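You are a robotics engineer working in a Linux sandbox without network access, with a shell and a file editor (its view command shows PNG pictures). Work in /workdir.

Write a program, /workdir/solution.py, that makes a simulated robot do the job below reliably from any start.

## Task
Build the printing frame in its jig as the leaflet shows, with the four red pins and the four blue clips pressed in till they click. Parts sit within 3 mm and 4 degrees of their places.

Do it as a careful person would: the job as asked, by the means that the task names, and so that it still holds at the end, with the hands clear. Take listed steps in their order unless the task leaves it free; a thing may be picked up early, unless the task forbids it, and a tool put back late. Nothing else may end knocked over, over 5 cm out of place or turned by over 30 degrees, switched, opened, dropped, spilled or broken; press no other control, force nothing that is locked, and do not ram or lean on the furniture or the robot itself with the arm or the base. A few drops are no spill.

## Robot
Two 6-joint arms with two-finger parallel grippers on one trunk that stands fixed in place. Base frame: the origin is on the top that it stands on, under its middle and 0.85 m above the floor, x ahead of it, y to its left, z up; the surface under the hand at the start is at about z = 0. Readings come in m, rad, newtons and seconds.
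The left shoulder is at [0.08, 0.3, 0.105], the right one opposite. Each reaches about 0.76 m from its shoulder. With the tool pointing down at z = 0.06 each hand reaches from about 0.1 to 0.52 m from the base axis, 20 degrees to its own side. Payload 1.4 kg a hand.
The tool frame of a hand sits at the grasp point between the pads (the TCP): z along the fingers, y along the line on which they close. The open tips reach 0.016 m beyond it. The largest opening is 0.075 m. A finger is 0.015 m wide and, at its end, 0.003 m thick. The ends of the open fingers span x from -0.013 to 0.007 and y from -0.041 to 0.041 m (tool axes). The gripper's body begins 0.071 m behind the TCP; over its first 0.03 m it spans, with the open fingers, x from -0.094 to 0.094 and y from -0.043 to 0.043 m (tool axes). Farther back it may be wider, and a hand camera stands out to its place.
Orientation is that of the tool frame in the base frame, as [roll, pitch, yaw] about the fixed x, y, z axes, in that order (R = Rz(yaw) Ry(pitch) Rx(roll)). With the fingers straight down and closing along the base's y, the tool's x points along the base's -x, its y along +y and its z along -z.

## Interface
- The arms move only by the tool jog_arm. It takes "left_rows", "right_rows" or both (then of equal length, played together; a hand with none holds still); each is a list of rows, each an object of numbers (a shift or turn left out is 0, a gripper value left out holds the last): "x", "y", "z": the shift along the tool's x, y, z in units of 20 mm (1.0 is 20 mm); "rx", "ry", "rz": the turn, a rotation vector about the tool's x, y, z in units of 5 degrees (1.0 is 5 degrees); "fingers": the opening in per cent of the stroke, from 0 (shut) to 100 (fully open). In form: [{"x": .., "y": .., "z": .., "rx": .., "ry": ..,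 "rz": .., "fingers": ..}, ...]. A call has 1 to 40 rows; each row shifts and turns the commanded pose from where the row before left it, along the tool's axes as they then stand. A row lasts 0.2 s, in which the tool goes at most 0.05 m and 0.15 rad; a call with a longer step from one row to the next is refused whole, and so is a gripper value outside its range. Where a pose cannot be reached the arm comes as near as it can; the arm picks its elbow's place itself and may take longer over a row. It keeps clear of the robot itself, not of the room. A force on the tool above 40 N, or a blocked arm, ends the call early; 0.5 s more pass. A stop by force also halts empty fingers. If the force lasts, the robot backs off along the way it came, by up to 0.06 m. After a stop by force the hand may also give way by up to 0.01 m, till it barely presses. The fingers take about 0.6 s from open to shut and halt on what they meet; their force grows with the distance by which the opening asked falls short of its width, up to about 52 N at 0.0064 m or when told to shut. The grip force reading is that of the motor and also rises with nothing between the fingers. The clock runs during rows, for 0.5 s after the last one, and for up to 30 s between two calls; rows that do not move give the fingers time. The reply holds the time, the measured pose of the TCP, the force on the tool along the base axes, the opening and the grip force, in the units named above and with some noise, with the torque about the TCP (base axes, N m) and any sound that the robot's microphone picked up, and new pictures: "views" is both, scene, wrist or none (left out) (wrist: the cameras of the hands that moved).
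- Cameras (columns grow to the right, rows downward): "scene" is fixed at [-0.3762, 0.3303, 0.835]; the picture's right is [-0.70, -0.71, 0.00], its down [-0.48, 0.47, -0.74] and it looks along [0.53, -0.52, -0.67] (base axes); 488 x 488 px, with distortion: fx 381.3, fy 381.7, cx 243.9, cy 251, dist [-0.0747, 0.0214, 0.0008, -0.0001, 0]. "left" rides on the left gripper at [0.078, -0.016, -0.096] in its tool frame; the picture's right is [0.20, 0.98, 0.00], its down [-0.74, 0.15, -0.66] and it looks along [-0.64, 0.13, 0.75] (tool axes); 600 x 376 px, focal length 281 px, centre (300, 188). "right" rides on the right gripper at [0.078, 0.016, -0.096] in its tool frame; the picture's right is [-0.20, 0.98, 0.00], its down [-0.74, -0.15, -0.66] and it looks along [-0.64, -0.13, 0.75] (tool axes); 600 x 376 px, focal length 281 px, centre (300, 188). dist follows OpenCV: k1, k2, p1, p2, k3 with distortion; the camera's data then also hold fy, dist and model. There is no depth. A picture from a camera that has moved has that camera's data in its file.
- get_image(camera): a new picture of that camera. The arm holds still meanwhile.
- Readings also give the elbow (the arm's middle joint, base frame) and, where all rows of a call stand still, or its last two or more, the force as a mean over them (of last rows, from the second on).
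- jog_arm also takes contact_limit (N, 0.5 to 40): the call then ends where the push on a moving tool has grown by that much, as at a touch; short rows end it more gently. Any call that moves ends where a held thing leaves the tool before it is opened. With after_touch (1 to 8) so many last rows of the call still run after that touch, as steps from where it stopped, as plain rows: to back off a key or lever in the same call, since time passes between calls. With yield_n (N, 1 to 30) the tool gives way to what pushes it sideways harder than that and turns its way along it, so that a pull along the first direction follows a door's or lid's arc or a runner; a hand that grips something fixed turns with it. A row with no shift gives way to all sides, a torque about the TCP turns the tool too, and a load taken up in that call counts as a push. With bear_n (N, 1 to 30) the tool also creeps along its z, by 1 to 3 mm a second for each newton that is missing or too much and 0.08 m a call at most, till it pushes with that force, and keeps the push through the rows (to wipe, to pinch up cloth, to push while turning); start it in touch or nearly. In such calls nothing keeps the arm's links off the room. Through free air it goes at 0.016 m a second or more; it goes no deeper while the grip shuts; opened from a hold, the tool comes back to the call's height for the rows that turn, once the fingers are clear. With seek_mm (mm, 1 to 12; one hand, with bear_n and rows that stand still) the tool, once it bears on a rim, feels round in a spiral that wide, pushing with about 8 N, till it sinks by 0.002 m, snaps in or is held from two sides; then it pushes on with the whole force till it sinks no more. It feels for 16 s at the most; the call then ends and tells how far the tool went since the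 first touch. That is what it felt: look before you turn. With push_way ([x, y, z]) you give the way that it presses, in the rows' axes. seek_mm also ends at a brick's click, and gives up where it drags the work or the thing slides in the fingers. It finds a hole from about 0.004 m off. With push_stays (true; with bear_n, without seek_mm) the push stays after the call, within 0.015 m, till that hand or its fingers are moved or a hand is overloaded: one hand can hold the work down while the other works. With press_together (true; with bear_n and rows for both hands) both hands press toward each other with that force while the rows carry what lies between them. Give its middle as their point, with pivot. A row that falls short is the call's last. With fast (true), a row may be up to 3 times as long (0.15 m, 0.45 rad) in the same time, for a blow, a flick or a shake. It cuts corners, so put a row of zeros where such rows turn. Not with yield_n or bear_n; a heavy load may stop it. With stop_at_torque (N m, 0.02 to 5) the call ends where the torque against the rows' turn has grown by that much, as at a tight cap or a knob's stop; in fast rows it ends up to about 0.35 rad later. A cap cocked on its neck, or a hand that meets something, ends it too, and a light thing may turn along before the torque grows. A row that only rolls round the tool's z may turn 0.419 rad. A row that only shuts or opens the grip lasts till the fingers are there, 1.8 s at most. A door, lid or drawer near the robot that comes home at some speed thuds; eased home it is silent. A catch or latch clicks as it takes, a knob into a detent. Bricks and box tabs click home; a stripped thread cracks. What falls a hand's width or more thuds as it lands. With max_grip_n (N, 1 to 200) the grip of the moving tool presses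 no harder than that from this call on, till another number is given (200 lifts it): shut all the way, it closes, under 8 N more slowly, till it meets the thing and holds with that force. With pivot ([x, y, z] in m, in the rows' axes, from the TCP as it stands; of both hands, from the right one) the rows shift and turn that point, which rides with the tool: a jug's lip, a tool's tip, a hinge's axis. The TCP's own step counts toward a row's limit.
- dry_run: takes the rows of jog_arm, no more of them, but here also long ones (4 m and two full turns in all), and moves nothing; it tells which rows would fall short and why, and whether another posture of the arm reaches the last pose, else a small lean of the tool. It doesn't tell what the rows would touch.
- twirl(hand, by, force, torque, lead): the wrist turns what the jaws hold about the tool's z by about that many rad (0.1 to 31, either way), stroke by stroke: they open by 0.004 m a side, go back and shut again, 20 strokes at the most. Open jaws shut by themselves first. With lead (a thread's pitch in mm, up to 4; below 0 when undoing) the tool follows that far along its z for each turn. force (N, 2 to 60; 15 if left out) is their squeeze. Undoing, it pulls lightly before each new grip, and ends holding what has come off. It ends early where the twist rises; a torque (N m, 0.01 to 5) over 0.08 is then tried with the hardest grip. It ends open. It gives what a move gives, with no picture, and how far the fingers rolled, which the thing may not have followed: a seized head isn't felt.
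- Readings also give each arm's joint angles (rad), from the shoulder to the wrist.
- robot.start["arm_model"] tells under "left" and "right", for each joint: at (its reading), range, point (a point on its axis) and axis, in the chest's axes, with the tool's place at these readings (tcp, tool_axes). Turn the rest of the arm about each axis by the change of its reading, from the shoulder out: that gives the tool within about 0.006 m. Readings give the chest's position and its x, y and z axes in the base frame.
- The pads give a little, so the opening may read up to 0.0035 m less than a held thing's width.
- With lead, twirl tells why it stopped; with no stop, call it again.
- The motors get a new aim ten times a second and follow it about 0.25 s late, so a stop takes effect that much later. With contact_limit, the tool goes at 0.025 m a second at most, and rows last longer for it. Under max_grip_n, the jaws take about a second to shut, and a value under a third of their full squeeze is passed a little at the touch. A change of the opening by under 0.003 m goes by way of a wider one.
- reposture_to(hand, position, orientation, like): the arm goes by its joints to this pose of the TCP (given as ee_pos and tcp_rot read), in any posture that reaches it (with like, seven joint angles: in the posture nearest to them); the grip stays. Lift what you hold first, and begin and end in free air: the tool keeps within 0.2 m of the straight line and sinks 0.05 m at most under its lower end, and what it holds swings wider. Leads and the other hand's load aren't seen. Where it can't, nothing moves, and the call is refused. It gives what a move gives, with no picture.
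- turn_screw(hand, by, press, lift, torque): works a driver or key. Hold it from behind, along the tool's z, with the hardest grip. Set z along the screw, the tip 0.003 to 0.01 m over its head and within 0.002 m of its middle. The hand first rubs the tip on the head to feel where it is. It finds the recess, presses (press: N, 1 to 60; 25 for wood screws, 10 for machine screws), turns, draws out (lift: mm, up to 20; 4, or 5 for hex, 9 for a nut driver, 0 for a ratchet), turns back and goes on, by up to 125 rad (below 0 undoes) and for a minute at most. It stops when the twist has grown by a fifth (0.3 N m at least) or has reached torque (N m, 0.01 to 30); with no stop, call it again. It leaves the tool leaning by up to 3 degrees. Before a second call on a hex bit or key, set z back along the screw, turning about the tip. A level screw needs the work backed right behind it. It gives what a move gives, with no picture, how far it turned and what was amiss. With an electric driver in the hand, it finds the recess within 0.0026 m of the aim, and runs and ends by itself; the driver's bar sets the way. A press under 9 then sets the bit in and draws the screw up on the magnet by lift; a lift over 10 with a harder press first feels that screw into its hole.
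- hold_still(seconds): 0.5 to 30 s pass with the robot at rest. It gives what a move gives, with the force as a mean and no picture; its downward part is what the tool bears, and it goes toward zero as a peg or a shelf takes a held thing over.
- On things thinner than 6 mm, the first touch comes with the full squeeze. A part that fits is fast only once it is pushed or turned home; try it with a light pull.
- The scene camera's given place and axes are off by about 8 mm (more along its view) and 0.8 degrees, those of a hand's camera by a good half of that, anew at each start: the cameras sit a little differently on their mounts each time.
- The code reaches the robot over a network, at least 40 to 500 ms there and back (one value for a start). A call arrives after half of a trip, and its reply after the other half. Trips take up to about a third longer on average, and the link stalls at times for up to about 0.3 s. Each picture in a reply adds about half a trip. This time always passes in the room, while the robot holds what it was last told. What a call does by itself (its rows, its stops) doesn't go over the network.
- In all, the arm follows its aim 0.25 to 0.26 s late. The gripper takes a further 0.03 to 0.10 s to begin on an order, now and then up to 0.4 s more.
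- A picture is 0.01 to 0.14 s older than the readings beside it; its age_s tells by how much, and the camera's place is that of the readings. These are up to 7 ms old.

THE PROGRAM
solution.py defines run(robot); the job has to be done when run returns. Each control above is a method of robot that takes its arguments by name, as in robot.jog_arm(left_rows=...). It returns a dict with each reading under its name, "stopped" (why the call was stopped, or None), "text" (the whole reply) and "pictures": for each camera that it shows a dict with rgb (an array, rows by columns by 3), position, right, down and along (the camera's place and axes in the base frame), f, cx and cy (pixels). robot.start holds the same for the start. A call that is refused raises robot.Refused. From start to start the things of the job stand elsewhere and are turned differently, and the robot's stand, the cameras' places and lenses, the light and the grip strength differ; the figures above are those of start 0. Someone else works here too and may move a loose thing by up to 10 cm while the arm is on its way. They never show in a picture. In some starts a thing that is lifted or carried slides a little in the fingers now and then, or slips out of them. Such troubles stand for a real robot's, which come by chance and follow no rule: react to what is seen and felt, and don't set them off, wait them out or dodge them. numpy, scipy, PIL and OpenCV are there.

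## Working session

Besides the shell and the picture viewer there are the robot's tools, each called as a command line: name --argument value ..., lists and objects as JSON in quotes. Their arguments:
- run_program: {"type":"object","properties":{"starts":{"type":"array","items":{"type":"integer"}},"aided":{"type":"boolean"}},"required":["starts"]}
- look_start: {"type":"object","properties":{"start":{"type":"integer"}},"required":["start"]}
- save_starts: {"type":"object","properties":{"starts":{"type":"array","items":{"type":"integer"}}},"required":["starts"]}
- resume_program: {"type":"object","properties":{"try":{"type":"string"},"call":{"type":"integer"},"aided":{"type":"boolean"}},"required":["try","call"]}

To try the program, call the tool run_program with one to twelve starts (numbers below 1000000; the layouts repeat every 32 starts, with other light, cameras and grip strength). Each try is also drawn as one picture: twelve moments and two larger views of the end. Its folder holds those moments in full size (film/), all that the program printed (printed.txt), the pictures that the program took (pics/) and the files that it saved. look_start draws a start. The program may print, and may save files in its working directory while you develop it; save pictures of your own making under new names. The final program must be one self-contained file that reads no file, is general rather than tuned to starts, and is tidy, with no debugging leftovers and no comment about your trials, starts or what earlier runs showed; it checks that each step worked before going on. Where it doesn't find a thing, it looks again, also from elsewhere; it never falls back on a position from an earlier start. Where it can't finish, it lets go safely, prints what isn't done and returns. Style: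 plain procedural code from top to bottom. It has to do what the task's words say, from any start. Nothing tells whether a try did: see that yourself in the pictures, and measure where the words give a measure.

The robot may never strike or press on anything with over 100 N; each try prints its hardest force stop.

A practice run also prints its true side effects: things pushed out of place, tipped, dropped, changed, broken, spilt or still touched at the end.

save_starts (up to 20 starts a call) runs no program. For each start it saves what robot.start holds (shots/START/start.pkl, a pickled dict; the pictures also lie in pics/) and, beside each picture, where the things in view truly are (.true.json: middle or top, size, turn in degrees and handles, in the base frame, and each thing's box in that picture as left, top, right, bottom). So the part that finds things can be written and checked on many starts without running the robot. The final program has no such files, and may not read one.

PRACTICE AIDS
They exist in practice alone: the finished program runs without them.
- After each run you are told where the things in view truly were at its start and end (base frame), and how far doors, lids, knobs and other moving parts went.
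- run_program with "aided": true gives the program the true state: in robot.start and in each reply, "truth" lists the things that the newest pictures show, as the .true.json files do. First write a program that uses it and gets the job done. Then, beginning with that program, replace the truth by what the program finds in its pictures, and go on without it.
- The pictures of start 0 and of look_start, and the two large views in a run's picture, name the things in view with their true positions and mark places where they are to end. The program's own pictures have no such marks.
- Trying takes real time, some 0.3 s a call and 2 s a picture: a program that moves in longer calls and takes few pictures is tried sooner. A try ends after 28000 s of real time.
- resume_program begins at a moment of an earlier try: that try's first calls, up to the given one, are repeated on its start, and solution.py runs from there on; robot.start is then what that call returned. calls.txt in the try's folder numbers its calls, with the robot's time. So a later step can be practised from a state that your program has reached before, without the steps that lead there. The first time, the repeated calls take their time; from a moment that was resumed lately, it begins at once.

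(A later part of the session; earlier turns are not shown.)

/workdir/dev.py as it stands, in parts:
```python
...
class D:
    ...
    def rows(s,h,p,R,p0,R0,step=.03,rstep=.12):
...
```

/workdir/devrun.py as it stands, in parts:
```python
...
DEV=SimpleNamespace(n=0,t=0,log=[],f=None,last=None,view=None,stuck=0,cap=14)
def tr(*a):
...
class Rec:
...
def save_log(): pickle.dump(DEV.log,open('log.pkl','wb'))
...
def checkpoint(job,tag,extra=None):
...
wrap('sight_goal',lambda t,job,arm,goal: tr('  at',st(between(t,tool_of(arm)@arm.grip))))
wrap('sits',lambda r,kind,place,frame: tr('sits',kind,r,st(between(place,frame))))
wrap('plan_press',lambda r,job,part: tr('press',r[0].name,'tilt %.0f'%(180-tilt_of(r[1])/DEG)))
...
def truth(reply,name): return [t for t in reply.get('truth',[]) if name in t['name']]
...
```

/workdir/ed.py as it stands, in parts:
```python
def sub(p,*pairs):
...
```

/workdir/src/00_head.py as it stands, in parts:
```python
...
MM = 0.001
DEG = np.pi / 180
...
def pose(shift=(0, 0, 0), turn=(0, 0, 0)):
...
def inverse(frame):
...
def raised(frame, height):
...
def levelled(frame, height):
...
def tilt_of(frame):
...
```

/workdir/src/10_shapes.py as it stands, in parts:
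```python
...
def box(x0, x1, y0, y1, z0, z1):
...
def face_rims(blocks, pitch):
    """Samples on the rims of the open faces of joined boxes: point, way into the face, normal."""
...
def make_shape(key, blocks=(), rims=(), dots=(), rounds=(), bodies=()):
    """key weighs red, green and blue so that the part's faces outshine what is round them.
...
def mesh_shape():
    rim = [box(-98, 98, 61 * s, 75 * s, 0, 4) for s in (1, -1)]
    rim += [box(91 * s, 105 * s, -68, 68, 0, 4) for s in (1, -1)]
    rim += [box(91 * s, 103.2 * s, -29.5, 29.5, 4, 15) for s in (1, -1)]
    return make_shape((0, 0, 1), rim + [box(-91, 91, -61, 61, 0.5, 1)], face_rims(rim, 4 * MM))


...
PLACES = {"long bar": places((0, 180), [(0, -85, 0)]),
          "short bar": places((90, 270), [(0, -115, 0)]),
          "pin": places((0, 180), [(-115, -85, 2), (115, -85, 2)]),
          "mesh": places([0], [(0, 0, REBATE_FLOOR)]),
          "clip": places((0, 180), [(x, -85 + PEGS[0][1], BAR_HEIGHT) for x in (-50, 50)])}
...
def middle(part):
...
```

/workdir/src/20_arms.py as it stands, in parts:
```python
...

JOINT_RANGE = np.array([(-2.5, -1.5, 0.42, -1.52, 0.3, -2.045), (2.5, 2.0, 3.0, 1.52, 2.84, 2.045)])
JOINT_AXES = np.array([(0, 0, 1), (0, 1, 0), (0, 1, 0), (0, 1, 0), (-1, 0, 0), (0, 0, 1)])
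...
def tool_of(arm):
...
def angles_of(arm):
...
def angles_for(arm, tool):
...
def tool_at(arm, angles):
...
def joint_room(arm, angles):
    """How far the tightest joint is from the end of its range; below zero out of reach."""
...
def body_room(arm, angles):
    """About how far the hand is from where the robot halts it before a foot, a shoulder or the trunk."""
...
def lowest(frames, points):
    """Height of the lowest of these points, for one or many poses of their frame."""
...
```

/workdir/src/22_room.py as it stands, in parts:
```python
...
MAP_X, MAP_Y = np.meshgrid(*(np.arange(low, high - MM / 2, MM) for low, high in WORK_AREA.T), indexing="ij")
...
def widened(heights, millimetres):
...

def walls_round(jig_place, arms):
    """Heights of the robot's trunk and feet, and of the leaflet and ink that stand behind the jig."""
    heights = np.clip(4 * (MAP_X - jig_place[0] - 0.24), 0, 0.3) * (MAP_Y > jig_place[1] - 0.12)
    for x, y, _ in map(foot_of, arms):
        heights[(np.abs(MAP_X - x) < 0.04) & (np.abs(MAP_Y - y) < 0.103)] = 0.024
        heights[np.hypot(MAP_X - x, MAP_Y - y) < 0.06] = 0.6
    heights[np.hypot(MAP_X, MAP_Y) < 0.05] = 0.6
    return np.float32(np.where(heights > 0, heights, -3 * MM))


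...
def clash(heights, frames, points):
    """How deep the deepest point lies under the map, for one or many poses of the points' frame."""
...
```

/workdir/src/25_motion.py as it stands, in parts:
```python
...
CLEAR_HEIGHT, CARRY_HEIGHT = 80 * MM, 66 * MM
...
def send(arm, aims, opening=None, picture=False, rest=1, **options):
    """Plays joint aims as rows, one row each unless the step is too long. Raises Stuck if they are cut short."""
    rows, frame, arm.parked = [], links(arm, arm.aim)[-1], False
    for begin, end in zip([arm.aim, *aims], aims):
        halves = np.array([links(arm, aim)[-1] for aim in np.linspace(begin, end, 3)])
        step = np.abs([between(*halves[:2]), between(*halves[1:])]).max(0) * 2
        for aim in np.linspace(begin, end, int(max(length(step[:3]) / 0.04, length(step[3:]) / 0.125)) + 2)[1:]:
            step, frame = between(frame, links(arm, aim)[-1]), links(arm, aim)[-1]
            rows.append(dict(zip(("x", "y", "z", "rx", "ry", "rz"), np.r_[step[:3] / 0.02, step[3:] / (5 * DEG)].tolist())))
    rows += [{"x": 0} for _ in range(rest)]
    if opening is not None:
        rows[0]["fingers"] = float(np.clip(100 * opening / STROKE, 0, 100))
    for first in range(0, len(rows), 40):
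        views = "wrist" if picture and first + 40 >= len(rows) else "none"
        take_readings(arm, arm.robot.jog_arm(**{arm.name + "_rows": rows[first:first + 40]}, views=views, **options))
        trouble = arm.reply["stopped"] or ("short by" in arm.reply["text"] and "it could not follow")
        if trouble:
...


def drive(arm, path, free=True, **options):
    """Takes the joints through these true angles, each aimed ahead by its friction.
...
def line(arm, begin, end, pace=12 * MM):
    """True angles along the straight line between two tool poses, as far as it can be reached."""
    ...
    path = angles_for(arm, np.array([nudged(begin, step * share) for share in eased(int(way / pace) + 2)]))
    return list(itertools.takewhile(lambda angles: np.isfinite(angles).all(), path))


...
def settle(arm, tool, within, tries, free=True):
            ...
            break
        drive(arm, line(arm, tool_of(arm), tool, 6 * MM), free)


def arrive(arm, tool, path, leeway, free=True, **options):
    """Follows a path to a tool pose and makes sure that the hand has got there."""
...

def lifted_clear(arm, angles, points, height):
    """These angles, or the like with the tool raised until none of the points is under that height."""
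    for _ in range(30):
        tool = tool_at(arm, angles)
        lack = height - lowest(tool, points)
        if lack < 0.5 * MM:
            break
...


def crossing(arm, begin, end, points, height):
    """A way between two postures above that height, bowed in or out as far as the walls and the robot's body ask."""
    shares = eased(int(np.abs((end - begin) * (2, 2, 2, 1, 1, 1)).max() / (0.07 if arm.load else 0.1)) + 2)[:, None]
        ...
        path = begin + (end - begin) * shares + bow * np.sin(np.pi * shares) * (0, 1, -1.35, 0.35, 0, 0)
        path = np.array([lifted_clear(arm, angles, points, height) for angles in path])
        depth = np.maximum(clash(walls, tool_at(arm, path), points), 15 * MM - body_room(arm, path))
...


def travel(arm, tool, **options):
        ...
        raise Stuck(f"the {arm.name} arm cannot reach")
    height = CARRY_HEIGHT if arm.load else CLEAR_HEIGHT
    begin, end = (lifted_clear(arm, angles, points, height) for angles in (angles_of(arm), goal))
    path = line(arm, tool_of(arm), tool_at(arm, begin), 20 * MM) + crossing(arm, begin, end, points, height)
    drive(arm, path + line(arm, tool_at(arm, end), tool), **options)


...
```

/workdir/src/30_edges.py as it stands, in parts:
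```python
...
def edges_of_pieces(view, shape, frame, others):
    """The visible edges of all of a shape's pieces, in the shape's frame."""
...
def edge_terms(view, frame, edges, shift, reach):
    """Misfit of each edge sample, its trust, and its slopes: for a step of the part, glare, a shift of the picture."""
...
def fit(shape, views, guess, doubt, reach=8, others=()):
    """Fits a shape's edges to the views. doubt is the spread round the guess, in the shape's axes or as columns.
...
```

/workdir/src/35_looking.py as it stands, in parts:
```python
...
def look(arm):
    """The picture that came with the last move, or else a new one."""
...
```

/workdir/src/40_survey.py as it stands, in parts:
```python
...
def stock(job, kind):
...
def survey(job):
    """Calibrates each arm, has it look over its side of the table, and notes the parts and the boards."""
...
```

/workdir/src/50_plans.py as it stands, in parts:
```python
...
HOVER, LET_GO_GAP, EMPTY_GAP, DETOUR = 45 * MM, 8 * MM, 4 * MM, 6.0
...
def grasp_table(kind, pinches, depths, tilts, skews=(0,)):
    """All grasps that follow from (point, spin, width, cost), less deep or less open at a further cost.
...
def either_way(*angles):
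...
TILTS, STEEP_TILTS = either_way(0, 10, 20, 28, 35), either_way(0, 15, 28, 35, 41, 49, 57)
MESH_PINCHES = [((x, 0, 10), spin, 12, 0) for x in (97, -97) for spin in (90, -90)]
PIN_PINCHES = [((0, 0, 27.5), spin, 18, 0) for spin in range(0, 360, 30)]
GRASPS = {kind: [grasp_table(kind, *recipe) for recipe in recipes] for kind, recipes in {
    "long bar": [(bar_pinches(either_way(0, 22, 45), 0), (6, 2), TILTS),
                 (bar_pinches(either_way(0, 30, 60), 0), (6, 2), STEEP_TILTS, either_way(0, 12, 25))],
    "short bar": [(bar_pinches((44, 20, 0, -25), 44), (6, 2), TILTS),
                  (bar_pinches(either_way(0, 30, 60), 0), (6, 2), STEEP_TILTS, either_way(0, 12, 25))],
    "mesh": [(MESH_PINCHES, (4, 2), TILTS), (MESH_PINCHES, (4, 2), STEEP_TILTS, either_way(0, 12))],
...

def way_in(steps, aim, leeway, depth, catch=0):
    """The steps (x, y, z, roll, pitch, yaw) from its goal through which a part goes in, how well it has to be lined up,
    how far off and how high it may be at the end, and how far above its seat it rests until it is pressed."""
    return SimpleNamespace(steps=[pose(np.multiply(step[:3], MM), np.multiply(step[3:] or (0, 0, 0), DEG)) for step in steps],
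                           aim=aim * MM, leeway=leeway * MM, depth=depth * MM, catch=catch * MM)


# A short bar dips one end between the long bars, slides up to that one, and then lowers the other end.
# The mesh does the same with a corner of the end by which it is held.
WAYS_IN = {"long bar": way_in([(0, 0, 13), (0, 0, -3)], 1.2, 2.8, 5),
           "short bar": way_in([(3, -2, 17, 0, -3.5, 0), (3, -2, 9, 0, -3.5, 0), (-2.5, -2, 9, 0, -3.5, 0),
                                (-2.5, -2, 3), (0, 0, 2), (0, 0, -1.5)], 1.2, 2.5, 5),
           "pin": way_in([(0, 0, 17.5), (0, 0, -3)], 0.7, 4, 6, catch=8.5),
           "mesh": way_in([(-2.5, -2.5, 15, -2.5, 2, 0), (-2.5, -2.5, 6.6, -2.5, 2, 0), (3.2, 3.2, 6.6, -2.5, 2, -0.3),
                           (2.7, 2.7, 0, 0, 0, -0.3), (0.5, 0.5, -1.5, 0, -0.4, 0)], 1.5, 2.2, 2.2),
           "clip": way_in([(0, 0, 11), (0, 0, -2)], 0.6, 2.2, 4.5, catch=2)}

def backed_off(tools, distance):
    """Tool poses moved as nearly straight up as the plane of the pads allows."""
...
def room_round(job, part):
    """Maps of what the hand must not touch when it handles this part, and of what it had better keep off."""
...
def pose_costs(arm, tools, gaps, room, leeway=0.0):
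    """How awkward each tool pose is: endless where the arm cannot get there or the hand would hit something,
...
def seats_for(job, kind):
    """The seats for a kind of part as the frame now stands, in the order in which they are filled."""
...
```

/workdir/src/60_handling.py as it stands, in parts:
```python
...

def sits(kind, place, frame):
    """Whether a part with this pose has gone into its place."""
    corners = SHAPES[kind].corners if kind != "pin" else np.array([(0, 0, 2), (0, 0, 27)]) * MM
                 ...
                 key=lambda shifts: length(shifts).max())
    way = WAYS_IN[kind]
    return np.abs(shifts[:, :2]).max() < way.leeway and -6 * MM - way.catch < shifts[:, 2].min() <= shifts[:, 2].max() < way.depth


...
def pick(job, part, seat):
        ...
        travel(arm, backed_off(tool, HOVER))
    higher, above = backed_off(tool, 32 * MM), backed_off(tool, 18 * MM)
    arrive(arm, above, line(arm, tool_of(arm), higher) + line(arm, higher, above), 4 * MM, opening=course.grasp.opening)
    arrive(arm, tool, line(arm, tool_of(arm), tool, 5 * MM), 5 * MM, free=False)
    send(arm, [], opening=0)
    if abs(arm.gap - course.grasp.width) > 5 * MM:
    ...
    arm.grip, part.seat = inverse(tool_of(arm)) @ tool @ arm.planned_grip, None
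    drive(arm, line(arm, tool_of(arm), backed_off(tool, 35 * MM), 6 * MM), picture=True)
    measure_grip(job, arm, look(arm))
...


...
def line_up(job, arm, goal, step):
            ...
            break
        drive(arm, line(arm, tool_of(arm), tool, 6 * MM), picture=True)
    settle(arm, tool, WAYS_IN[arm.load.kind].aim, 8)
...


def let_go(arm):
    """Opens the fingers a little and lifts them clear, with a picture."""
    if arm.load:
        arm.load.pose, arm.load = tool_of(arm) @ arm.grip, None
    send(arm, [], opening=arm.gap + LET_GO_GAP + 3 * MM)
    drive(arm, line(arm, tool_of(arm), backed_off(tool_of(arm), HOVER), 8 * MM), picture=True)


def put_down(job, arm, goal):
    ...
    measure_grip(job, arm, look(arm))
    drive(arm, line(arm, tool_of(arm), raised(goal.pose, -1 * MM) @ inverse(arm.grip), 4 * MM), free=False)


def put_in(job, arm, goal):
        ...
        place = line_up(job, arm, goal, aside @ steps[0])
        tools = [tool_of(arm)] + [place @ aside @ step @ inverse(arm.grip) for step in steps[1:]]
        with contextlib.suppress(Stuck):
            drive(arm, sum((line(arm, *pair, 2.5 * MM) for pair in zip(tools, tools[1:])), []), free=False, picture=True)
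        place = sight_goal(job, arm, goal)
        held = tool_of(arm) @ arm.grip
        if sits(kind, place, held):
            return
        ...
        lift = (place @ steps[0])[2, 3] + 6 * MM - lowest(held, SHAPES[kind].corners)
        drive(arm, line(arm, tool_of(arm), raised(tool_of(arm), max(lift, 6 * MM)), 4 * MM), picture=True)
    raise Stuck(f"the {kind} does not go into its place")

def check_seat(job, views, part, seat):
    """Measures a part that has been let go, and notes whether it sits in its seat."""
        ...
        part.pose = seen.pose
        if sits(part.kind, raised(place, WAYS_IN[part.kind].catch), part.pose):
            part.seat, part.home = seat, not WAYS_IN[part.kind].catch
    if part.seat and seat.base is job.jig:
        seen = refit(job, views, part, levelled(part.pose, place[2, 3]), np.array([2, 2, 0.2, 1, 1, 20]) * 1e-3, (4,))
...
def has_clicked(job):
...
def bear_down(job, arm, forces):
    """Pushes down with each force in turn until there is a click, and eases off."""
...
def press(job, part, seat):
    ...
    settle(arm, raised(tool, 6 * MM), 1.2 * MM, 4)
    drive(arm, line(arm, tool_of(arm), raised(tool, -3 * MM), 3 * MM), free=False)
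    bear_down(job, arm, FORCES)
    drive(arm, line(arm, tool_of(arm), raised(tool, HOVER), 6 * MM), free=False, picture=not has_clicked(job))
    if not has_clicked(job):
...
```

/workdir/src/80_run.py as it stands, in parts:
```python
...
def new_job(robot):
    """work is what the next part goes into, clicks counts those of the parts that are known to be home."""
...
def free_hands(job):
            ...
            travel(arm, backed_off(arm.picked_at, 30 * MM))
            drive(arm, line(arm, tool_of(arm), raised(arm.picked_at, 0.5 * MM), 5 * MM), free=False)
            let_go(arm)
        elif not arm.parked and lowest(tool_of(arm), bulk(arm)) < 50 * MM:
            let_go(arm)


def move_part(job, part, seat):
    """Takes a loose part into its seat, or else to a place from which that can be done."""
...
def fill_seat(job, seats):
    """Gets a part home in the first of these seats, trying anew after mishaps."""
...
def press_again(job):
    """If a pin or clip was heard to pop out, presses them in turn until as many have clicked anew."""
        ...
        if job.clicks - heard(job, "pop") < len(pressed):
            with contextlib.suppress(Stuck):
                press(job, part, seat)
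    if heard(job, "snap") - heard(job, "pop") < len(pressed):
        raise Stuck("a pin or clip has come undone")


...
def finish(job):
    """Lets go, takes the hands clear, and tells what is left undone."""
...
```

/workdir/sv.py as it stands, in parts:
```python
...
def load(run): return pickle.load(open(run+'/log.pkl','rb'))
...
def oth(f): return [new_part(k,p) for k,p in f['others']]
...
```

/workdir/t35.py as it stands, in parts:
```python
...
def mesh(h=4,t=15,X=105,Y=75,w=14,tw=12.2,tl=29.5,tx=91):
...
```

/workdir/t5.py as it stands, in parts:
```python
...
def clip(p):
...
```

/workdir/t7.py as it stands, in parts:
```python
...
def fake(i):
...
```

View /workdir/v/a.png

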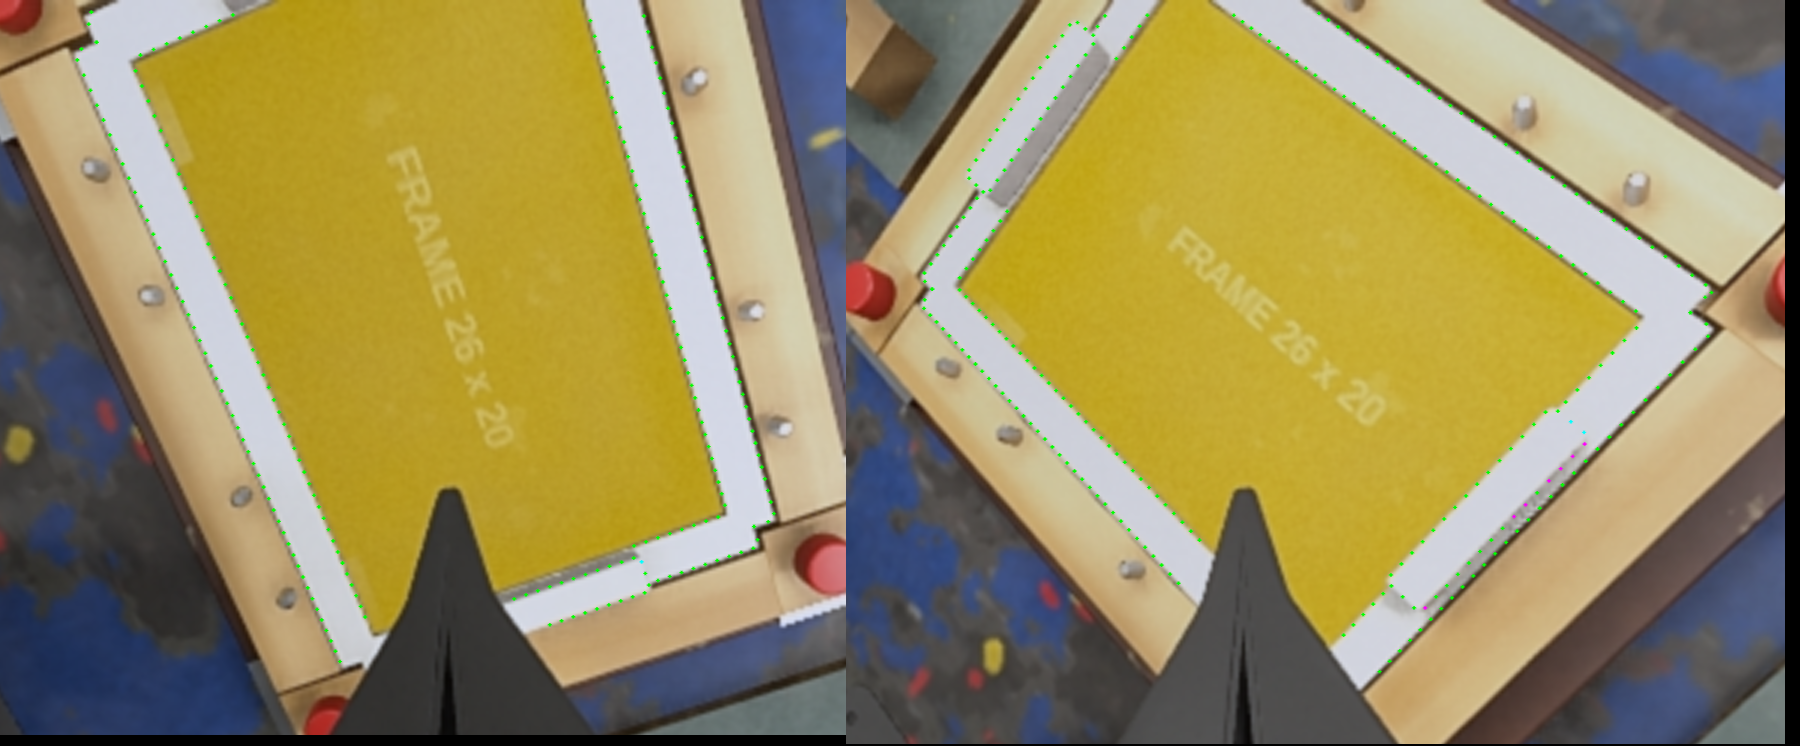

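```bash
cd /workdir && export OMP_NUM_THREADS=1 && cat > t36.py <<'E'
from t35 import *
def cost(k,fixed=True):
    S=mesh(**k); tot=0;n=0; zs=[]
    for V,f in C:
        g=levelled(f['pose'],.036) if fixed else f['pose']
        s=fit(S,V,g,np.array([2,2,.02 if fixed else 3,.5 if fixed else 30,.5 if fixed else 30,20])*1e-3,3,oth(f)); zs.append(s.pose[2,3]*1000-36)
        for v in V:
            e=edges_of_pieces(v,S,s.pose,oth(f)); m,t,sl,_=edge_terms(v,s.pose,e,np.zeros(2),2); tot+=(t*np.minimum(m**2,1)).sum(); n+=t.sum()
    return (tot/n,zs)
k=dict(h=3,t=14,X=105,Y=75,w=14,tw=12.2,tx=91)
print('old free',cost({},False)); best=cost(k)[0]; print(best)
for step in (.4,.2):
  for name in list(k)*2:
    for d in (step,-step):
        c=cost({**k,name:k[name]+d})[0]
        if c<best: best=c; k[name]=round(k[name]+d,2); break
  print(best,k,flush=True)
print(cost(k,False))
E
python3 t36.py
```

```text
old free (np.float64(0.15474753715993175), [np.float64(-1.3171358223541532), np.float64(-1.9996965106000602), np.float64(-0.9914993596922912), np.float64(-1.1260652979109125), np.float64(-1.7783253153628777), np.float64(-1.28714851858782)])
0.1994994244556523
0.1880052220987236 {'h': 3, 't': 14.0, 'X': 105, 'Y': 74.6, 'w': 13.6, 'tw': 11.8, 'tx': 91}
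0.12562433741106313 {'h': 3.4, 't': 14.2, 'X': 104.6, 'Y': 74.6, 'w': 13.8, 'tw': 11.6, 'tx': 90.8}
(np.float64(0.11014342006414589), [np.float64(0.07336482358042673), np.float64(-0.6337578669025561), np.float64(0.2347634366136262), np.float64(0.31206570862355676), np.float64(-0.3931408087168009), np.float64(0.20200255122333743)])
```

```bash
cd /workdir && export OMP_NUM_THREADS=1 && rm -rf src_bak3 && cp -r src src_bak3 && cat ed.py && cat > e1.py <<'E'
from ed import *
sub('10',('''    rim = [box(-98, 98, 61 * s, 75 * s, 0, 4) for s in (1, -1)]
    rim += [box(91 * s, 105 * s, -68, 68, 0, 4) for s in (1, -1)]
    rim += [box(91 * s, 103.2 * s, -29.5, 29.5, 4, 15) for s in (1, -1)]
    return make_shape((0, 0, 1), rim + [box(-91, 91, -61, 61, 0.5, 1)], face_rims(rim, 4 * MM))
''','''    rim = [box(-97.6, 97.6, 60.8 * s, 74.6 * s, 0, 3.4) for s in (1, -1)]
    rim += [box(90.8 * s, 104.6 * s, -67.6, 67.6, 0, 3.4) for s in (1, -1)]
    rim += [box(90.8 * s, 102.4 * s, -29.5, 29.5, 3.4, 14.2) for s in (1, -1)]
    return make_shape((0, 0, 1), rim + [box(-90.8, 90.8, -60.8, 60.8, 0.5, 1)], face_rims(rim, 4 * MM))
'''))
sub('20',('''JOINT_RANGE = np.array([(-2.5, -1.5, 0.42,''','''# The elbow is kept more bent than it has to be, as a nearly straight arm follows its aims badly.
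JOINT_RANGE = np.array([(-2.5, -1.5, 0.51,'''))
sub('22',('''    """Heights of the robot's trunk and feet, and of the leaflet and ink that stand behind the jig."""
    heights = np.clip(4 * (MAP_X - jig_place[0] - 0.24), 0, 0.3) * (MAP_Y > jig_place[1] - 0.12)
    for x, y, _ in map(foot_of, arms):
        heights[(np.abs(MAP_X - x) < 0.04) & (np.abs(MAP_Y - y) < 0.103)] = 0.024
''','''    """Heights to keep off: the leaflet and ink behind the jig, the sample screen with its squeegee on the left,
    and the robot's feet and trunk."""
    x, y = jig_place
    heights = np.clip(4 * (MAP_X - x - 0.24), 0, 0.3) * (MAP_Y > y - 0.12)
    screen = rectangle(x + 0.113, y + 0.62, 0.44, 0.36) & ~rectangle(x + 0.113, y + 0.62, 0.36, 0.28)
    heights = np.max([heights, 0.027 * screen, 0.068 * rectangle(x - 0.075, y + 0.62, 0.116, 0.244)], 0)
    for x, y, _ in map(foot_of, arms):
        heights[rectangle(x, y, 0.08, 0.206)] = 0.024
'''),('''def walls_round''','''def rectangle(x, y, depth, width):
    return (np.abs(MAP_X - x) < depth / 2) & (np.abs(MAP_Y - y) < width / 2)


def walls_round'''))
sub('25',('''        rows[0]["fingers"]''','''        rows[len(rows) // 3]["fingers"]'''),
('''    """Plays joint aims as rows, one row each unless the step is too long. Raises Stuck if they are cut short."""''',
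'''    """Plays joint aims as rows, one row each unless the step is too long. Raises Stuck if they are cut short.
    The fingers move once the hand is under way."""'''),
('''    return list(itertools.takewhile(lambda angles: np.isfinite(angles).all(), path))
''','''    return list(itertools.takewhile(lambda angles: joint_room(arm, angles) > -0.06, path))


def lines(arm, tools, pace):
    """True angles from where the tool is, straight through each of these poses."""
    return [angles for pair in zip([tool_of(arm), *tools], tools) for angles in line(arm, *pair, pace)]
'''),
('''def lifted_clear(arm, angles, points, height):
    """These angles, or the like with the tool raised until none of the points is under that height."""
    for _ in range(30):
        tool = tool_at(arm, angles)
        lack = height - lowest(tool, points)
''','''def lifted_clear(arm, angles, points, floor):
    """These angles, or the like with the tool raised until none of the points is under the floor's map."""
    for _ in range(30):
        tool = tool_at(arm, angles)
        lack = clash(floor, tool, points)
'''),
('''def crossing(arm, begin, end, points, height):
    """A way between two postures above that height,''','''def crossing(arm, begin, end, points, floor):
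    """A way between two postures above the floor,'''),
('''lifted_clear(arm, angles, points, height) for angles in path''','''lifted_clear(arm, angles, points, floor) for angles in path'''),
('''    height = CARRY_HEIGHT if arm.load else CLEAR_HEIGHT
    begin, end = (lifted_clear(arm, angles, points, height) for angles in (angles_of(arm), goal))
    path = line(arm, tool_of(arm), tool_at(arm, begin), 20 * MM) + crossing(arm, begin, end, points, height)
''','''    floor = np.clip(widened(arm.walls, 12) + 18 * MM, CARRY_HEIGHT if arm.load else CLEAR_HEIGHT, CLEAR_HEIGHT + 6 * MM)
    begin, end = (lifted_clear(arm, angles, points, floor) for angles in (angles_of(arm), goal))
    path = lines(arm, [tool_at(arm, begin)], 20 * MM) + crossing(arm, begin, end, points, floor)
'''),
('''drive(arm, line(arm, tool_of(arm), tool, 6 * MM), free)''','''drive(arm, lines(arm, [tool], 6 * MM), free)'''))
sub('50',('''def way_in(steps, aim, leeway, depth, catch=0):
    """The steps (x, y, z, roll, pitch, yaw) from its goal through which a part goes in, how well it has to be lined up,
    how far off and how high it may be at the end, and how far above its seat it rests until it is pressed."""
    return SimpleNamespace(steps=[pose(np.multiply(step[:3], MM), np.multiply(step[3:] or (0, 0, 0), DEG)) for step in steps],
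                           aim=aim * MM, leeway=leeway * MM, depth=depth * MM, catch=catch * MM)
''','''def way_in(steps, aim, held, released, catch=0):
    """The steps (x, y, z, roll, pitch, yaw) from its goal through which a part goes in, how well it has to be lined up,
    how far off and how high it may be before and after it is let go, and how far above its seat it rests until pressed."""
    return SimpleNamespace(steps=[pose(np.multiply(step[:3], MM), np.multiply(step[3:] or (0, 0, 0), DEG)) for step in steps],
                           aim=aim * MM, held=np.multiply(held, MM), released=np.multiply(released, MM), catch=catch * MM)
'''),
('''(0, 0, -3)], 1.2, 2.8, 5)''','''(0, 0, -3)], 1.2, (2.8, 5), (2.8, 5))'''),
('''(0, 0, -1.5)], 1.2, 2.5, 5)''','''(0, 0, -1.5)], 1.2, (2.5, 5), (2.5, 5))'''),
('''0.7, 4, 6, catch=8.5)''','''0.7, (4, 3.5), (4, 6), catch=8.5)'''),
('''way_in([(-2.5, -2.5, 15, -2.5, 2, 0), (-2.5, -2.5, 6.6, -2.5, 2, 0), (3.2, 3.2, 6.6, -2.5, 2, -0.3),
                           (2.7, 2.7, 0, 0, 0, -0.3), (0.5, 0.5, -1.5, 0, -0.4, 0)], 1.5, 2.2, 2.2)''',
'''way_in([(-2.5, -2.5, 16, -3.5, 2, 0), (-2.5, -2.5, 6.2, -3.5, 2, 0), (5.5, 5.5, 9.4, -3.5, 2, -0.3),
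                           (4, 4, 1, 0, 0, -0.3)], 1.5, (4, 12), (2.8, 2.2))'''),
('''0.6, 2.2, 4.5, catch=2)''','''0.6, (2.2, 4.5), (2.2, 4.5), catch=2)'''),
('''MESH_PINCHES = [((x, 0, 10), spin, 12, 0) for x in (97, -97)''','''MESH_PINCHES = [((x, 0, 10), spin, 12, 0) for x in (96.6, -96.6)'''))
sub('60',('''def sits(kind, place, frame):
    """Whether a part with this pose has gone into its place."""''','''def sits(kind, place, frame, leeway, depth):
    """Whether a part with this pose has gone into its place, to within so much sideways and upward."""'''),
('''    way = WAYS_IN[kind]
    return np.abs(shifts[:, :2]).max() < way.leeway and -6 * MM - way.catch < shifts[:, 2].min() <= shifts[:, 2].max() < way.depth
''','''    sunk = 6 * MM + WAYS_IN[kind].catch
    return np.abs(shifts[:, :2]).max() < leeway and -sunk < shifts[:, 2].min() <= shifts[:, 2].max() < depth
'''),
('''    higher, above = backed_off(tool, 32 * MM), backed_off(tool, 18 * MM)
    arrive(arm, above, line(arm, tool_of(arm), higher) + line(arm, higher, above), 4 * MM, opening=course.grasp.opening)
    arrive(arm, tool, line(arm, tool_of(arm), tool, 5 * MM), 5 * MM, free=False)
''','''    higher, above = backed_off(tool, 32 * MM), backed_off(tool, 18 * MM)
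    arrive(arm, above, lines(arm, [higher, above], 12 * MM), 4 * MM, opening=course.grasp.opening)
    arrive(arm, tool, lines(arm, [tool], 5 * MM), 5 * MM, free=False)
'''),
('''line(arm, tool_of(arm), backed_off(tool, 35 * MM), 6 * MM)''','''lines(arm, [backed_off(tool, 35 * MM)], 6 * MM)'''),
('''drive(arm, line(arm, tool_of(arm), tool, 6 * MM), picture=True)''','''drive(arm, lines(arm, [tool], 6 * MM), picture=True)'''),
('''def let_go(arm):
    """Opens the fingers a little and lifts them clear, with a picture."""
    if arm.load:
        arm.load.pose, arm.load = tool_of(arm) @ arm.grip, None
    send(arm, [], opening=arm.gap + LET_GO_GAP + 3 * MM)
    drive(arm, line(arm, tool_of(arm), backed_off(tool_of(arm), HOVER), 8 * MM), picture=True)
''','''def let_go(arm, shove=0.0):
    """Opens the fingers a little, shoves along the tool's y with one of them, and lifts them clear, with a picture."""
    tool = tool_of(arm)
    if arm.load:
        arm.load.pose, arm.load = tool @ arm.grip, None
    send(arm, [], opening=arm.gap + LET_GO_GAP + 3 * MM)
    if shove:
        drive(arm, lines(arm, [tool @ pose((0, shove, 0)), tool], 2.5 * MM), free=False)
    drive(arm, lines(arm, [backed_off(tool_of(arm), HOVER)], 8 * MM), picture=True)
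'''),
('''line(arm, tool_of(arm), raised(goal.pose, -1 * MM) @ inverse(arm.grip), 4 * MM)''','''lines(arm, [raised(goal.pose, -1 * MM) @ inverse(arm.grip)], 4 * MM)'''),
('''        tools = [tool_of(arm)] + [place @ aside @ step @ inverse(arm.grip) for step in steps[1:]]
        with contextlib.suppress(Stuck):
            drive(arm, sum((line(arm, *pair, 2.5 * MM) for pair in zip(tools, tools[1:])), []), free=False, picture=True)
''','''        with contextlib.suppress(Stuck):
            drive(arm, lines(arm, place @ aside @ steps[1:] @ inverse(arm.grip), 2.5 * MM), free=False, picture=kind != "pin")
        if kind == "pin":
            bear_down(job, arm, [8])
'''),
('''if sits(kind, place, held):''','''if sits(kind, place, held, *WAYS_IN[kind].held):'''),
('''line(arm, tool_of(arm), raised(tool_of(arm), max(lift, 6 * MM)), 4 * MM)''','''lines(arm, [raised(tool_of(arm), max(lift, 6 * MM))], 4 * MM)'''),
('''        if sits(part.kind, raised(place, WAYS_IN[part.kind].catch), part.pose):
            part.seat, part.home = seat, not WAYS_IN[part.kind].catch
''','''        way = WAYS_IN[part.kind]
        if sits(part.kind, raised(place, way.catch), part.pose, *way.released):
            part.seat, part.home = seat, not way.catch
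'''),
('''line(arm, tool_of(arm), raised(tool, -3 * MM), 3 * MM)''','''lines(arm, [raised(tool, -3 * MM)], 3 * MM)'''),
('''line(arm, tool_of(arm), raised(tool, HOVER), 6 * MM)''','''lines(arm, [raised(tool, HOVER)], 6 * MM)'''))
sub('80',('''line(arm, tool_of(arm), raised(arm.picked_at, 0.5 * MM), 5 * MM)''','''lines(arm, [raised(arm.picked_at, 0.5 * MM)], 5 * MM)'''),
('''    let_go(arm)
    if goal.seat and part.kind != "mesh" and not has_clicked(job):
        check_seat(job, [look(arm)], part, seat)
''','''    if goal.seat and part.kind == "mesh":
        let_go(arm, -10 * MM * np.sign(arm.grip[1, 3]))
        return
    let_go(arm)
    if goal.seat and not has_clicked(job):
        check_seat(job, [look(arm)], part, seat)
'''))
E
python3 e1.py && grep -n "line(arm" src/*.py; sed -i "s/wrap('sits',lambda r,kind,place,frame:/wrap('sits',lambda r,kind,place,frame,*a:/" devrun.py; cat t7.py | head -60; for r in runs/027_*; do awk '/ press (left|right)/{p=1;t=$NF} p&&/ drive /{l=$0} p&&(/ push /||/SOUND/){split(l,w," "); print t, w[7],w[8],w[9]; p=0}' $r/trace.txt; done | sort -n | tr '\n' ';'
```

```text
def sub(p,*pairs):
    p=p if '.' in p else __import__('glob').glob('/workdir/src/%s*'%p)[0]
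    s=open(p).read()
    for a,b in pairs:
        assert a in s,(p,a); s=s.replace(a,b)
    open(p,'w').write(s)
def cut(p,a,b,new):
    p=p if '.' in p else __import__('glob').glob('/workdir/src/%s*'%p)[0]
    s=open(p).read(); i=s.index(a); j=s.index(b,i) if b else len(s); open(p,'w').write(s[:i]+new+s[j:])
src/25_motion.py:103:def line(arm, begin, end, pace=12 * MM):
src/25_motion.py:115:    return [angles for pair in zip([tool_of(arm), *tools], tools) for angles in line(arm, *pair, pace)]
src/25_motion.py:180:    drive(arm, path + line(arm, tool_at(arm, end), tool), **options)
# offline planner check on the true layouts
from dbg import *
import json,time
NAMES={'long frame bar':'long bar','short frame bar':'short bar','yellow mesh panel':'mesh','red corner pin':'pin','blue mesh clip':'clip'}
def fake(i):
    s=pickle.load(open(f'shots/{i}/start.pkl','rb')); rb=SimpleNamespace(start=s,Refused=KeyError,reposture_to=lambda **k:s)
    T=json.load(open(f'shots/{i}/pics/000_scene.true.json'))['things']
    job=SimpleNamespace(arms=[new_arm(rb,n) for n in('right','left')],parts=[])
    my=[t for t in T if 'mesh panel board' in t['name']] or [t for t in T if 'yellow' in t['name']]
    jy=min((-.05,-.15,-.25),key=lambda y:abs(my[0]['centre'][1]-.295-y)); jx=.312
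    if i in(15,17,19,29): jx=.262; jy=-.2 if i!=17 else -.3
    if i==20: jy=-.3; jx=.312
    job.jig=new_part('jig',flat_pose(jx,jy,0,90*DEG))
    job.work=job.jig
    for a in job.arms: a.walls=walls_round((jx,jy),job.arms)
    job.ground=np.float32(((abs(MAP_X-jx-.039)<.17)&(abs(MAP_Y-jy+.31)<.135)|(abs(MAP_X-jx-.075)<.135)&(abs(MAP_Y-jy-.295)<.12))*BOARD)
    job.parts.append(new_part('pin rack',flat_pose(jx-.025,jy+.295,.008,90*DEG)))
    for t in T:
        if t['name'] not in NAMES: continue
        k=NAMES[t['name']]; sh=SHAPES[k]; best=None
        for az in (np.arange(72)*5*DEG if t['tilt']>1 else [0]):
            F=pose(turn=t['tilt']*DEG*np.array([np.cos(az),np.sin(az),0]))@flat_pose(0,0,0,t['yaw']*DEG); F[:3,3]=t['centre']-placed(F,sh.middle)
            c=clash(job.ground,F,sh.skin)+3*abs(lowest(F,sh.corners)-max(0,t['foot_top_z'][0]))+(1e-3*np.cos(az-i) if k=='pin' else 0)
            if best is None or c<best[0]: best=c,F
        job.parts.append(new_part(k,tidied(k,best[1])))
    return job
if __name__=='__main__':
  for i in map(int,sys.argv[1:]):
    job=fake(i); out=[]; t0=time.time()
    for kind in('long bar','short bar','pin','mesh','clip'):
        seats=seats_for(job,kind); out.append('|')
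        while seats:
            loose=[p for p in stock(job,kind) if not p.seat]
            if not loose: break
            part=choose_part(job,loose,seats)
            for k in range(4):
                try: c=plan(job,part,seats[0],job.arms)
                except Stuck: out.append('XX%s%s/%d'%(kind,middle(part)[:2].round(2),tilt_of(part.pose)/DEG)); break
                G=c.grasp; arm=c.arm; arm.grip=inverse(G.held); arm.load=part; arm.gap=G.width; sk=length(between(G.pose,G.held)[3:])/DEG
                g=best_goal(job,arm,seats[0],c); tl=180-tilt_of(part.pose@G.pose)/DEG
                out.append('%s%.0f'%(arm.name[0],c.cost)+('t%d'%round(tl) if tl>3 else '')+('e' if arm.gap>.05 else '')+('k%d'%round(sk) if sk>1 else '')+('' if g.seat is seats[0] else 'H' if g.seat else 'S'))
                part.pose=tidied(kind,g.pose)
                if g.seat is seats[0]: break
                if kind=='pin' and not g.seat and part.pose[2,2]<-.1: part.pose=raised(part.pose,-.009)@pose(turn=(-18*DEG,0,0))
            part.seat=seats.pop(0); part.pose=seat_pose(part.seat)
    print(i,'%.0fs'%(time.time()-t0),*out,flush=True)
0 -0.7 -0.0 -1.2;12 -0.0 -0.0 -3.4;12 -0.1 0.1 -4.4;12 -0.2 0.5 -0.3;12 -0.3 -0.1 -5.4;12 -0.3 0.1 -4.6;12 -0.3 0.6 -0.0;12 -0.4 0.3 -4.8;12 -0.4 0.3 0.7;12 -0.4 0.4 -2.0;12 -0.6 -0.1 -3.9;12 -0.8 0.6 -5.5;12 -0.9 0.0 -5.0;12 -0.9 0.2 -5.3;12 -1.0 0.0 0.1;12 -1.1 0.5 0.1;12 -1.3 0.1 -5.0;12 -1.3 0.6 -4.0;12 -1.6 0.2 -6.6;12 -1.7 -0.3 1.1;12 -1.9 -0.9 -5.3;12 -2.0 1.8 -5.8;12 -2.6 -0.8 -5.3;12 -2.7 -0.4 -4.6;12 -2.8 1.2 -2.0;12 -2.9 -0.9 -5.9;12 -5.6 -0.6 -3.7;12 -6.6 -1.2 -2.1;12 0.1 -0.7 0.7;12 0.1 0.3 -4.8;12 0.2 -0.1 -0.4;12 0.3 0.3 1.2;12 0.6 -0.4 -4.4;12 0.6 -0.4 0.2;12 0.6 0.1 -1.1;12 0.6 0.4 0.9;12 0.6 0.8 -5.6;12 1.2 0.1 0.3;20 -0.7 0.2 -4.5;20 -1.1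 -0.0 -2.6;20 -4.5 -0.5 -1.2;
```

```bash
cd /workdir && export OMP_NUM_THREADS=1 && python3 - <<'E'
from ed import *
sub('60',('raised(tool, -3 * MM)','raised(tool, -1 * MM)'))
sub('50',('''# The mesh does the same with a corner of the end by which it is held.''','''# The mesh does the same with a corner of the end by which it is held, and rises a little as it slides, so as not to rub.'''))
E
cat > x6.py <<'E'
def _letgo(arm,shove=0.0,_f=let_go):
    def y(): return [([round(c*1e3) for c in t['centre']],t['tilt'],[round(z*1e3) for z in t['foot_top_z']]) for t in truth(DEV.last,'yellow')]
    if shove: tr('MESH held',y())
    _f(arm,shove)
    if shove: tr('MESH free',y())
let_go=_letgo
def run(robot):
    robot=Rec(robot)
    try:
        job=new_job(robot); survey(job); checkpoint(job,'survey')
        try:
            for kind in PLACES:
                seats=seats_for(job,kind)
                while seats:
                    fill_seat(job,seats)
                    if kind=='mesh':
                        for k in range(4):
                            part=stock(job,'mesh')[0]; part.home=False
                            for a in job.arms: a.setbacks.append(tool_of(a))
                            try: move_part(job,part,seats[0]); job.arms[0].setbacks.append(job.arms[0].picked_at)
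                            except Stuck: pass
                            part.seat=None; fill_seat(job,seats)
                        for a in job.arms: a.setbacks=[]
                    seats=seats[1:]; checkpoint(job,kind,seats)
            press_again(job)
        except (Stuck,robot.Refused) as e: print('GAVE UP',e)
        finish(job)
    finally: save_log()
E
(python3 t7.py $(seq 0 15) > o1.txt 2>&1 &  python3 t7.py $(seq 16 31) > o2.txt 2>&1; wait); cat o1.txt o2.txt | cut -c1-170
```

```text
0 2s | r1 r1 | r1 r1 | r5t35 r3t10 l2t10 l1 | l2t10 | r3t11 r3t10e r8t28e r1
1 2s | r2 r1 | r1 r1 | r3t20 l5t35 l2t10 l1 | l1 | r6t25 r1 r9t35
2 4s | r2 r1t17 | r1 r8S r2 | r2t10 r2 l2t10 l1 | l2t10 | r8t26e r4t28 r8t22e r2
3 7s | r2 r1 | r8t4S r1 r1 | XXpin[0.18 0.26]/180 r1 l8t35 r9t36 | l2t10 | r9t28e r1 r9t35 r5t23
4 3s | r1 r2 | r1 r1 | r1 r1 r2t10 l1 | l2t10 | r1 r1 r6t22 r4t25
5 2s | r1 r1 | r1 r1 | r6t28 r1 l2t10 l6t3 | l2t10 | r4t20 r1 r9t35 r4t20
6 7s | r1 r1t15 | r1 r7S r1 | r2 r1 r3t10 l2t10 | r2t10 | r13t35k34 r15t36S r1 r5t19 r1
7 4s | r1 r1 | r1 r10t21S r2 | r2t10 r1 r7t28 l1 | l2t10 | r1 r1 r6t28 r1
8 3s | r2 r1 | r1 r2 | r4t28 l5t28 l2t10 l2t10 | l1 | r5t12 r1 r11t35k10 r7t35e
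9 3s | r5t20 r1 | r8S r1 r1 | r3t10 l3t20 l1t10 | l1 | r3t10 r3e r6t28 r1
10 2s | r3t9 r1 | r1 r1 | r2t10 l2t10 l2t10 l1t4 | l1 | r2t10 r1 r7t18e r1
11 3s | r1 r3t20 | r1 r1 | r3t20 r1 l2t10 l1 | l2t10 | r4t28 r1 r2t10 r2t9
12 3s | r1 r1 | r1 r1 | r3t20 r2 l2t10 l1 | l2t10 | r2t13 r2t10 r4t20 r1
13 5s | r2 r1 | r1 r1 | r1 r2 l4t13 l1 | l2t10 | r4t18 r2t3 r11t24k34 r4t19
14 3s | r1 r1 | r1t4 r9t34 | r1 r1 r2t10 r1 | r2t10 | r2 r6t20e r4t20 r1
15 4s | r1 r1 | r1t10 r8t5S r2 | r1 r2t10 r2 l2t10 | r1 | r5t20e r2 r1 r3t10e
16 3s | r1 r1 | r1 r1 | r1 r1 r1t10 l2t10 | r2t10 | r1
17 6s | r1 r6 | r8t10S r2 r1 | r6 r1 r1 r1 | r1 | r7t28 r16t35k34S r1 r8t27 r1
18 5s | r1 r1 | r1 r1t10 | r1 r1 l5t35 l2t10 | r2t10 | r11t35e r4t20 r19t40k34S r1 r2t10
19 4s | r1 r1 | r8S r2t10 r1 | r1 r2t10 r3t20 l5t24 | r2 | r2t10 r2 r3t11 r5t20e
20 8s | r1 r1 | r1 r1 | r1 r1 r2 r12t37 | r1 | r10t28e r1 r6t20e r1
21 3s | r2 r1 | r1 r1 | r1 r2 r9t28 l1 | l2t10 | r1 r1 r6t21 r4t20
22 4s | r2 r1 | r9t23S r1 r1 | r1 l3t20 l1t10 l1 | l1 | r2t10 r1 r4t20 r1
23 5s | r1 r6t35k12 | r1 r1 | r1 r1 r2t10 r1 | r2t10 | r13t21ek34 r1 r5t18 r2t10
24 2s | r2 r1 | r1 r1 | l9t35 l2t10 l1t10 l1 | l1 | r1 r1 r2t10 r1
25 2s | r1 r2t10 | r1 r1 | r3t20 r3t10 l4t20 l1 | l2t10 | r2t10 r1 r10t35
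26 5s | r1 r1 | r1 r1 | r2t10 r1 r2t10 l2t10 | r2t10 | r10t35e r3t10 r17t37S r1t12 r2t10
27 6s | r1 r1 | r1 r8t10S r1 | r2t10 r2 r2t10 r1 | r2t10 | r7t24e r2t10 r14t30k22 r1
28 4s | r1 r1 | r1 r1 | r2 r1 r2t10 l1 | l2t10 | r1 r1 r9t35 r5t25
29 5s | r1 r1 | r1t10 r2t10 | r1 r2t10 l2t10 l1 | r2t10 | r2t10 r3t19 r10t27k22 r2
30 3s | r1t5 r1 | r12t35S r2 r1 | r3t10 r2t10 l2t10 l1 | l2t10 | r3t19 r2 r1 r1
31 5s | r2 r1 | r7S r1 r1 | r1 r1 l2t10 l1 | l1 | r2t10 r2t10 r8t28e r1
```

```bash
cd /workdir && export OMP_NUM_THREADS=1 && cat > t37.py <<'E'
from t7 import *
job=fake(3)
part=[p for p in stock(job,'pin') if p.pose[2,2]<-.5][0]; room=room_round(job,part); arm=job.arms[1]
print(middle(part))
SH=[((0,0,10),spin,7.8,0) for spin in range(0,360,15)]
for name,G in (('usual',GRASPS['pin'][0]),('unusual',GRASPS['pin'][1]),('shaft',grasp_table('pin',SH,(4.5,2.5),either_way(*range(120,181,10))))):
  for nm,a in zip('rl',job.arms):
    c=pose_costs(a,part.pose@G.pose,G.opening,room); k=c.argmin(); T=part.pose@G.pose[k]
    print(name,nm,len(c),np.isfinite(c).sum(),c.min().round(1),'tilt',round(180-tilt_of(T)/DEG),angles_for(a,T),body_room(a,angles_for(a,T)))
E
python3 t37.py
```

```text
[0.178 0.258 0.017]
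usual r 2640 20 5.3 tilt 40 [ 1.2741  0.8388  1.1702  0.5431  1.9783 -0.516 ] 0.012297982033193974
usual l 2640 20 1.1 tilt 30 [-0.783   0.2019  2.3084  1.1212  1.7767  0.3904] 0.029481256997343462
unusual r 1776 36 5.3 tilt 40 [ 1.2741  0.8388  1.1702  0.5431  1.9783 -0.516 ] 0.012297982033193974
unusual l 1776 160 0.3 tilt 10 [-0.7187 -0.2104  2.506   0.9922  1.6714  0.6713] 0.021509306538052816
shaft r 1344 42 4.7 tilt 40 [ 1.2736  0.8251  1.1243  0.6029  1.9786 -0.5164] 0.012500303660687315
shaft l 1344 204 0.4 tilt 10 [-0.7466 -0.2673  2.4699  1.0781  1.679   0.7306] 0.018624779918332737
```

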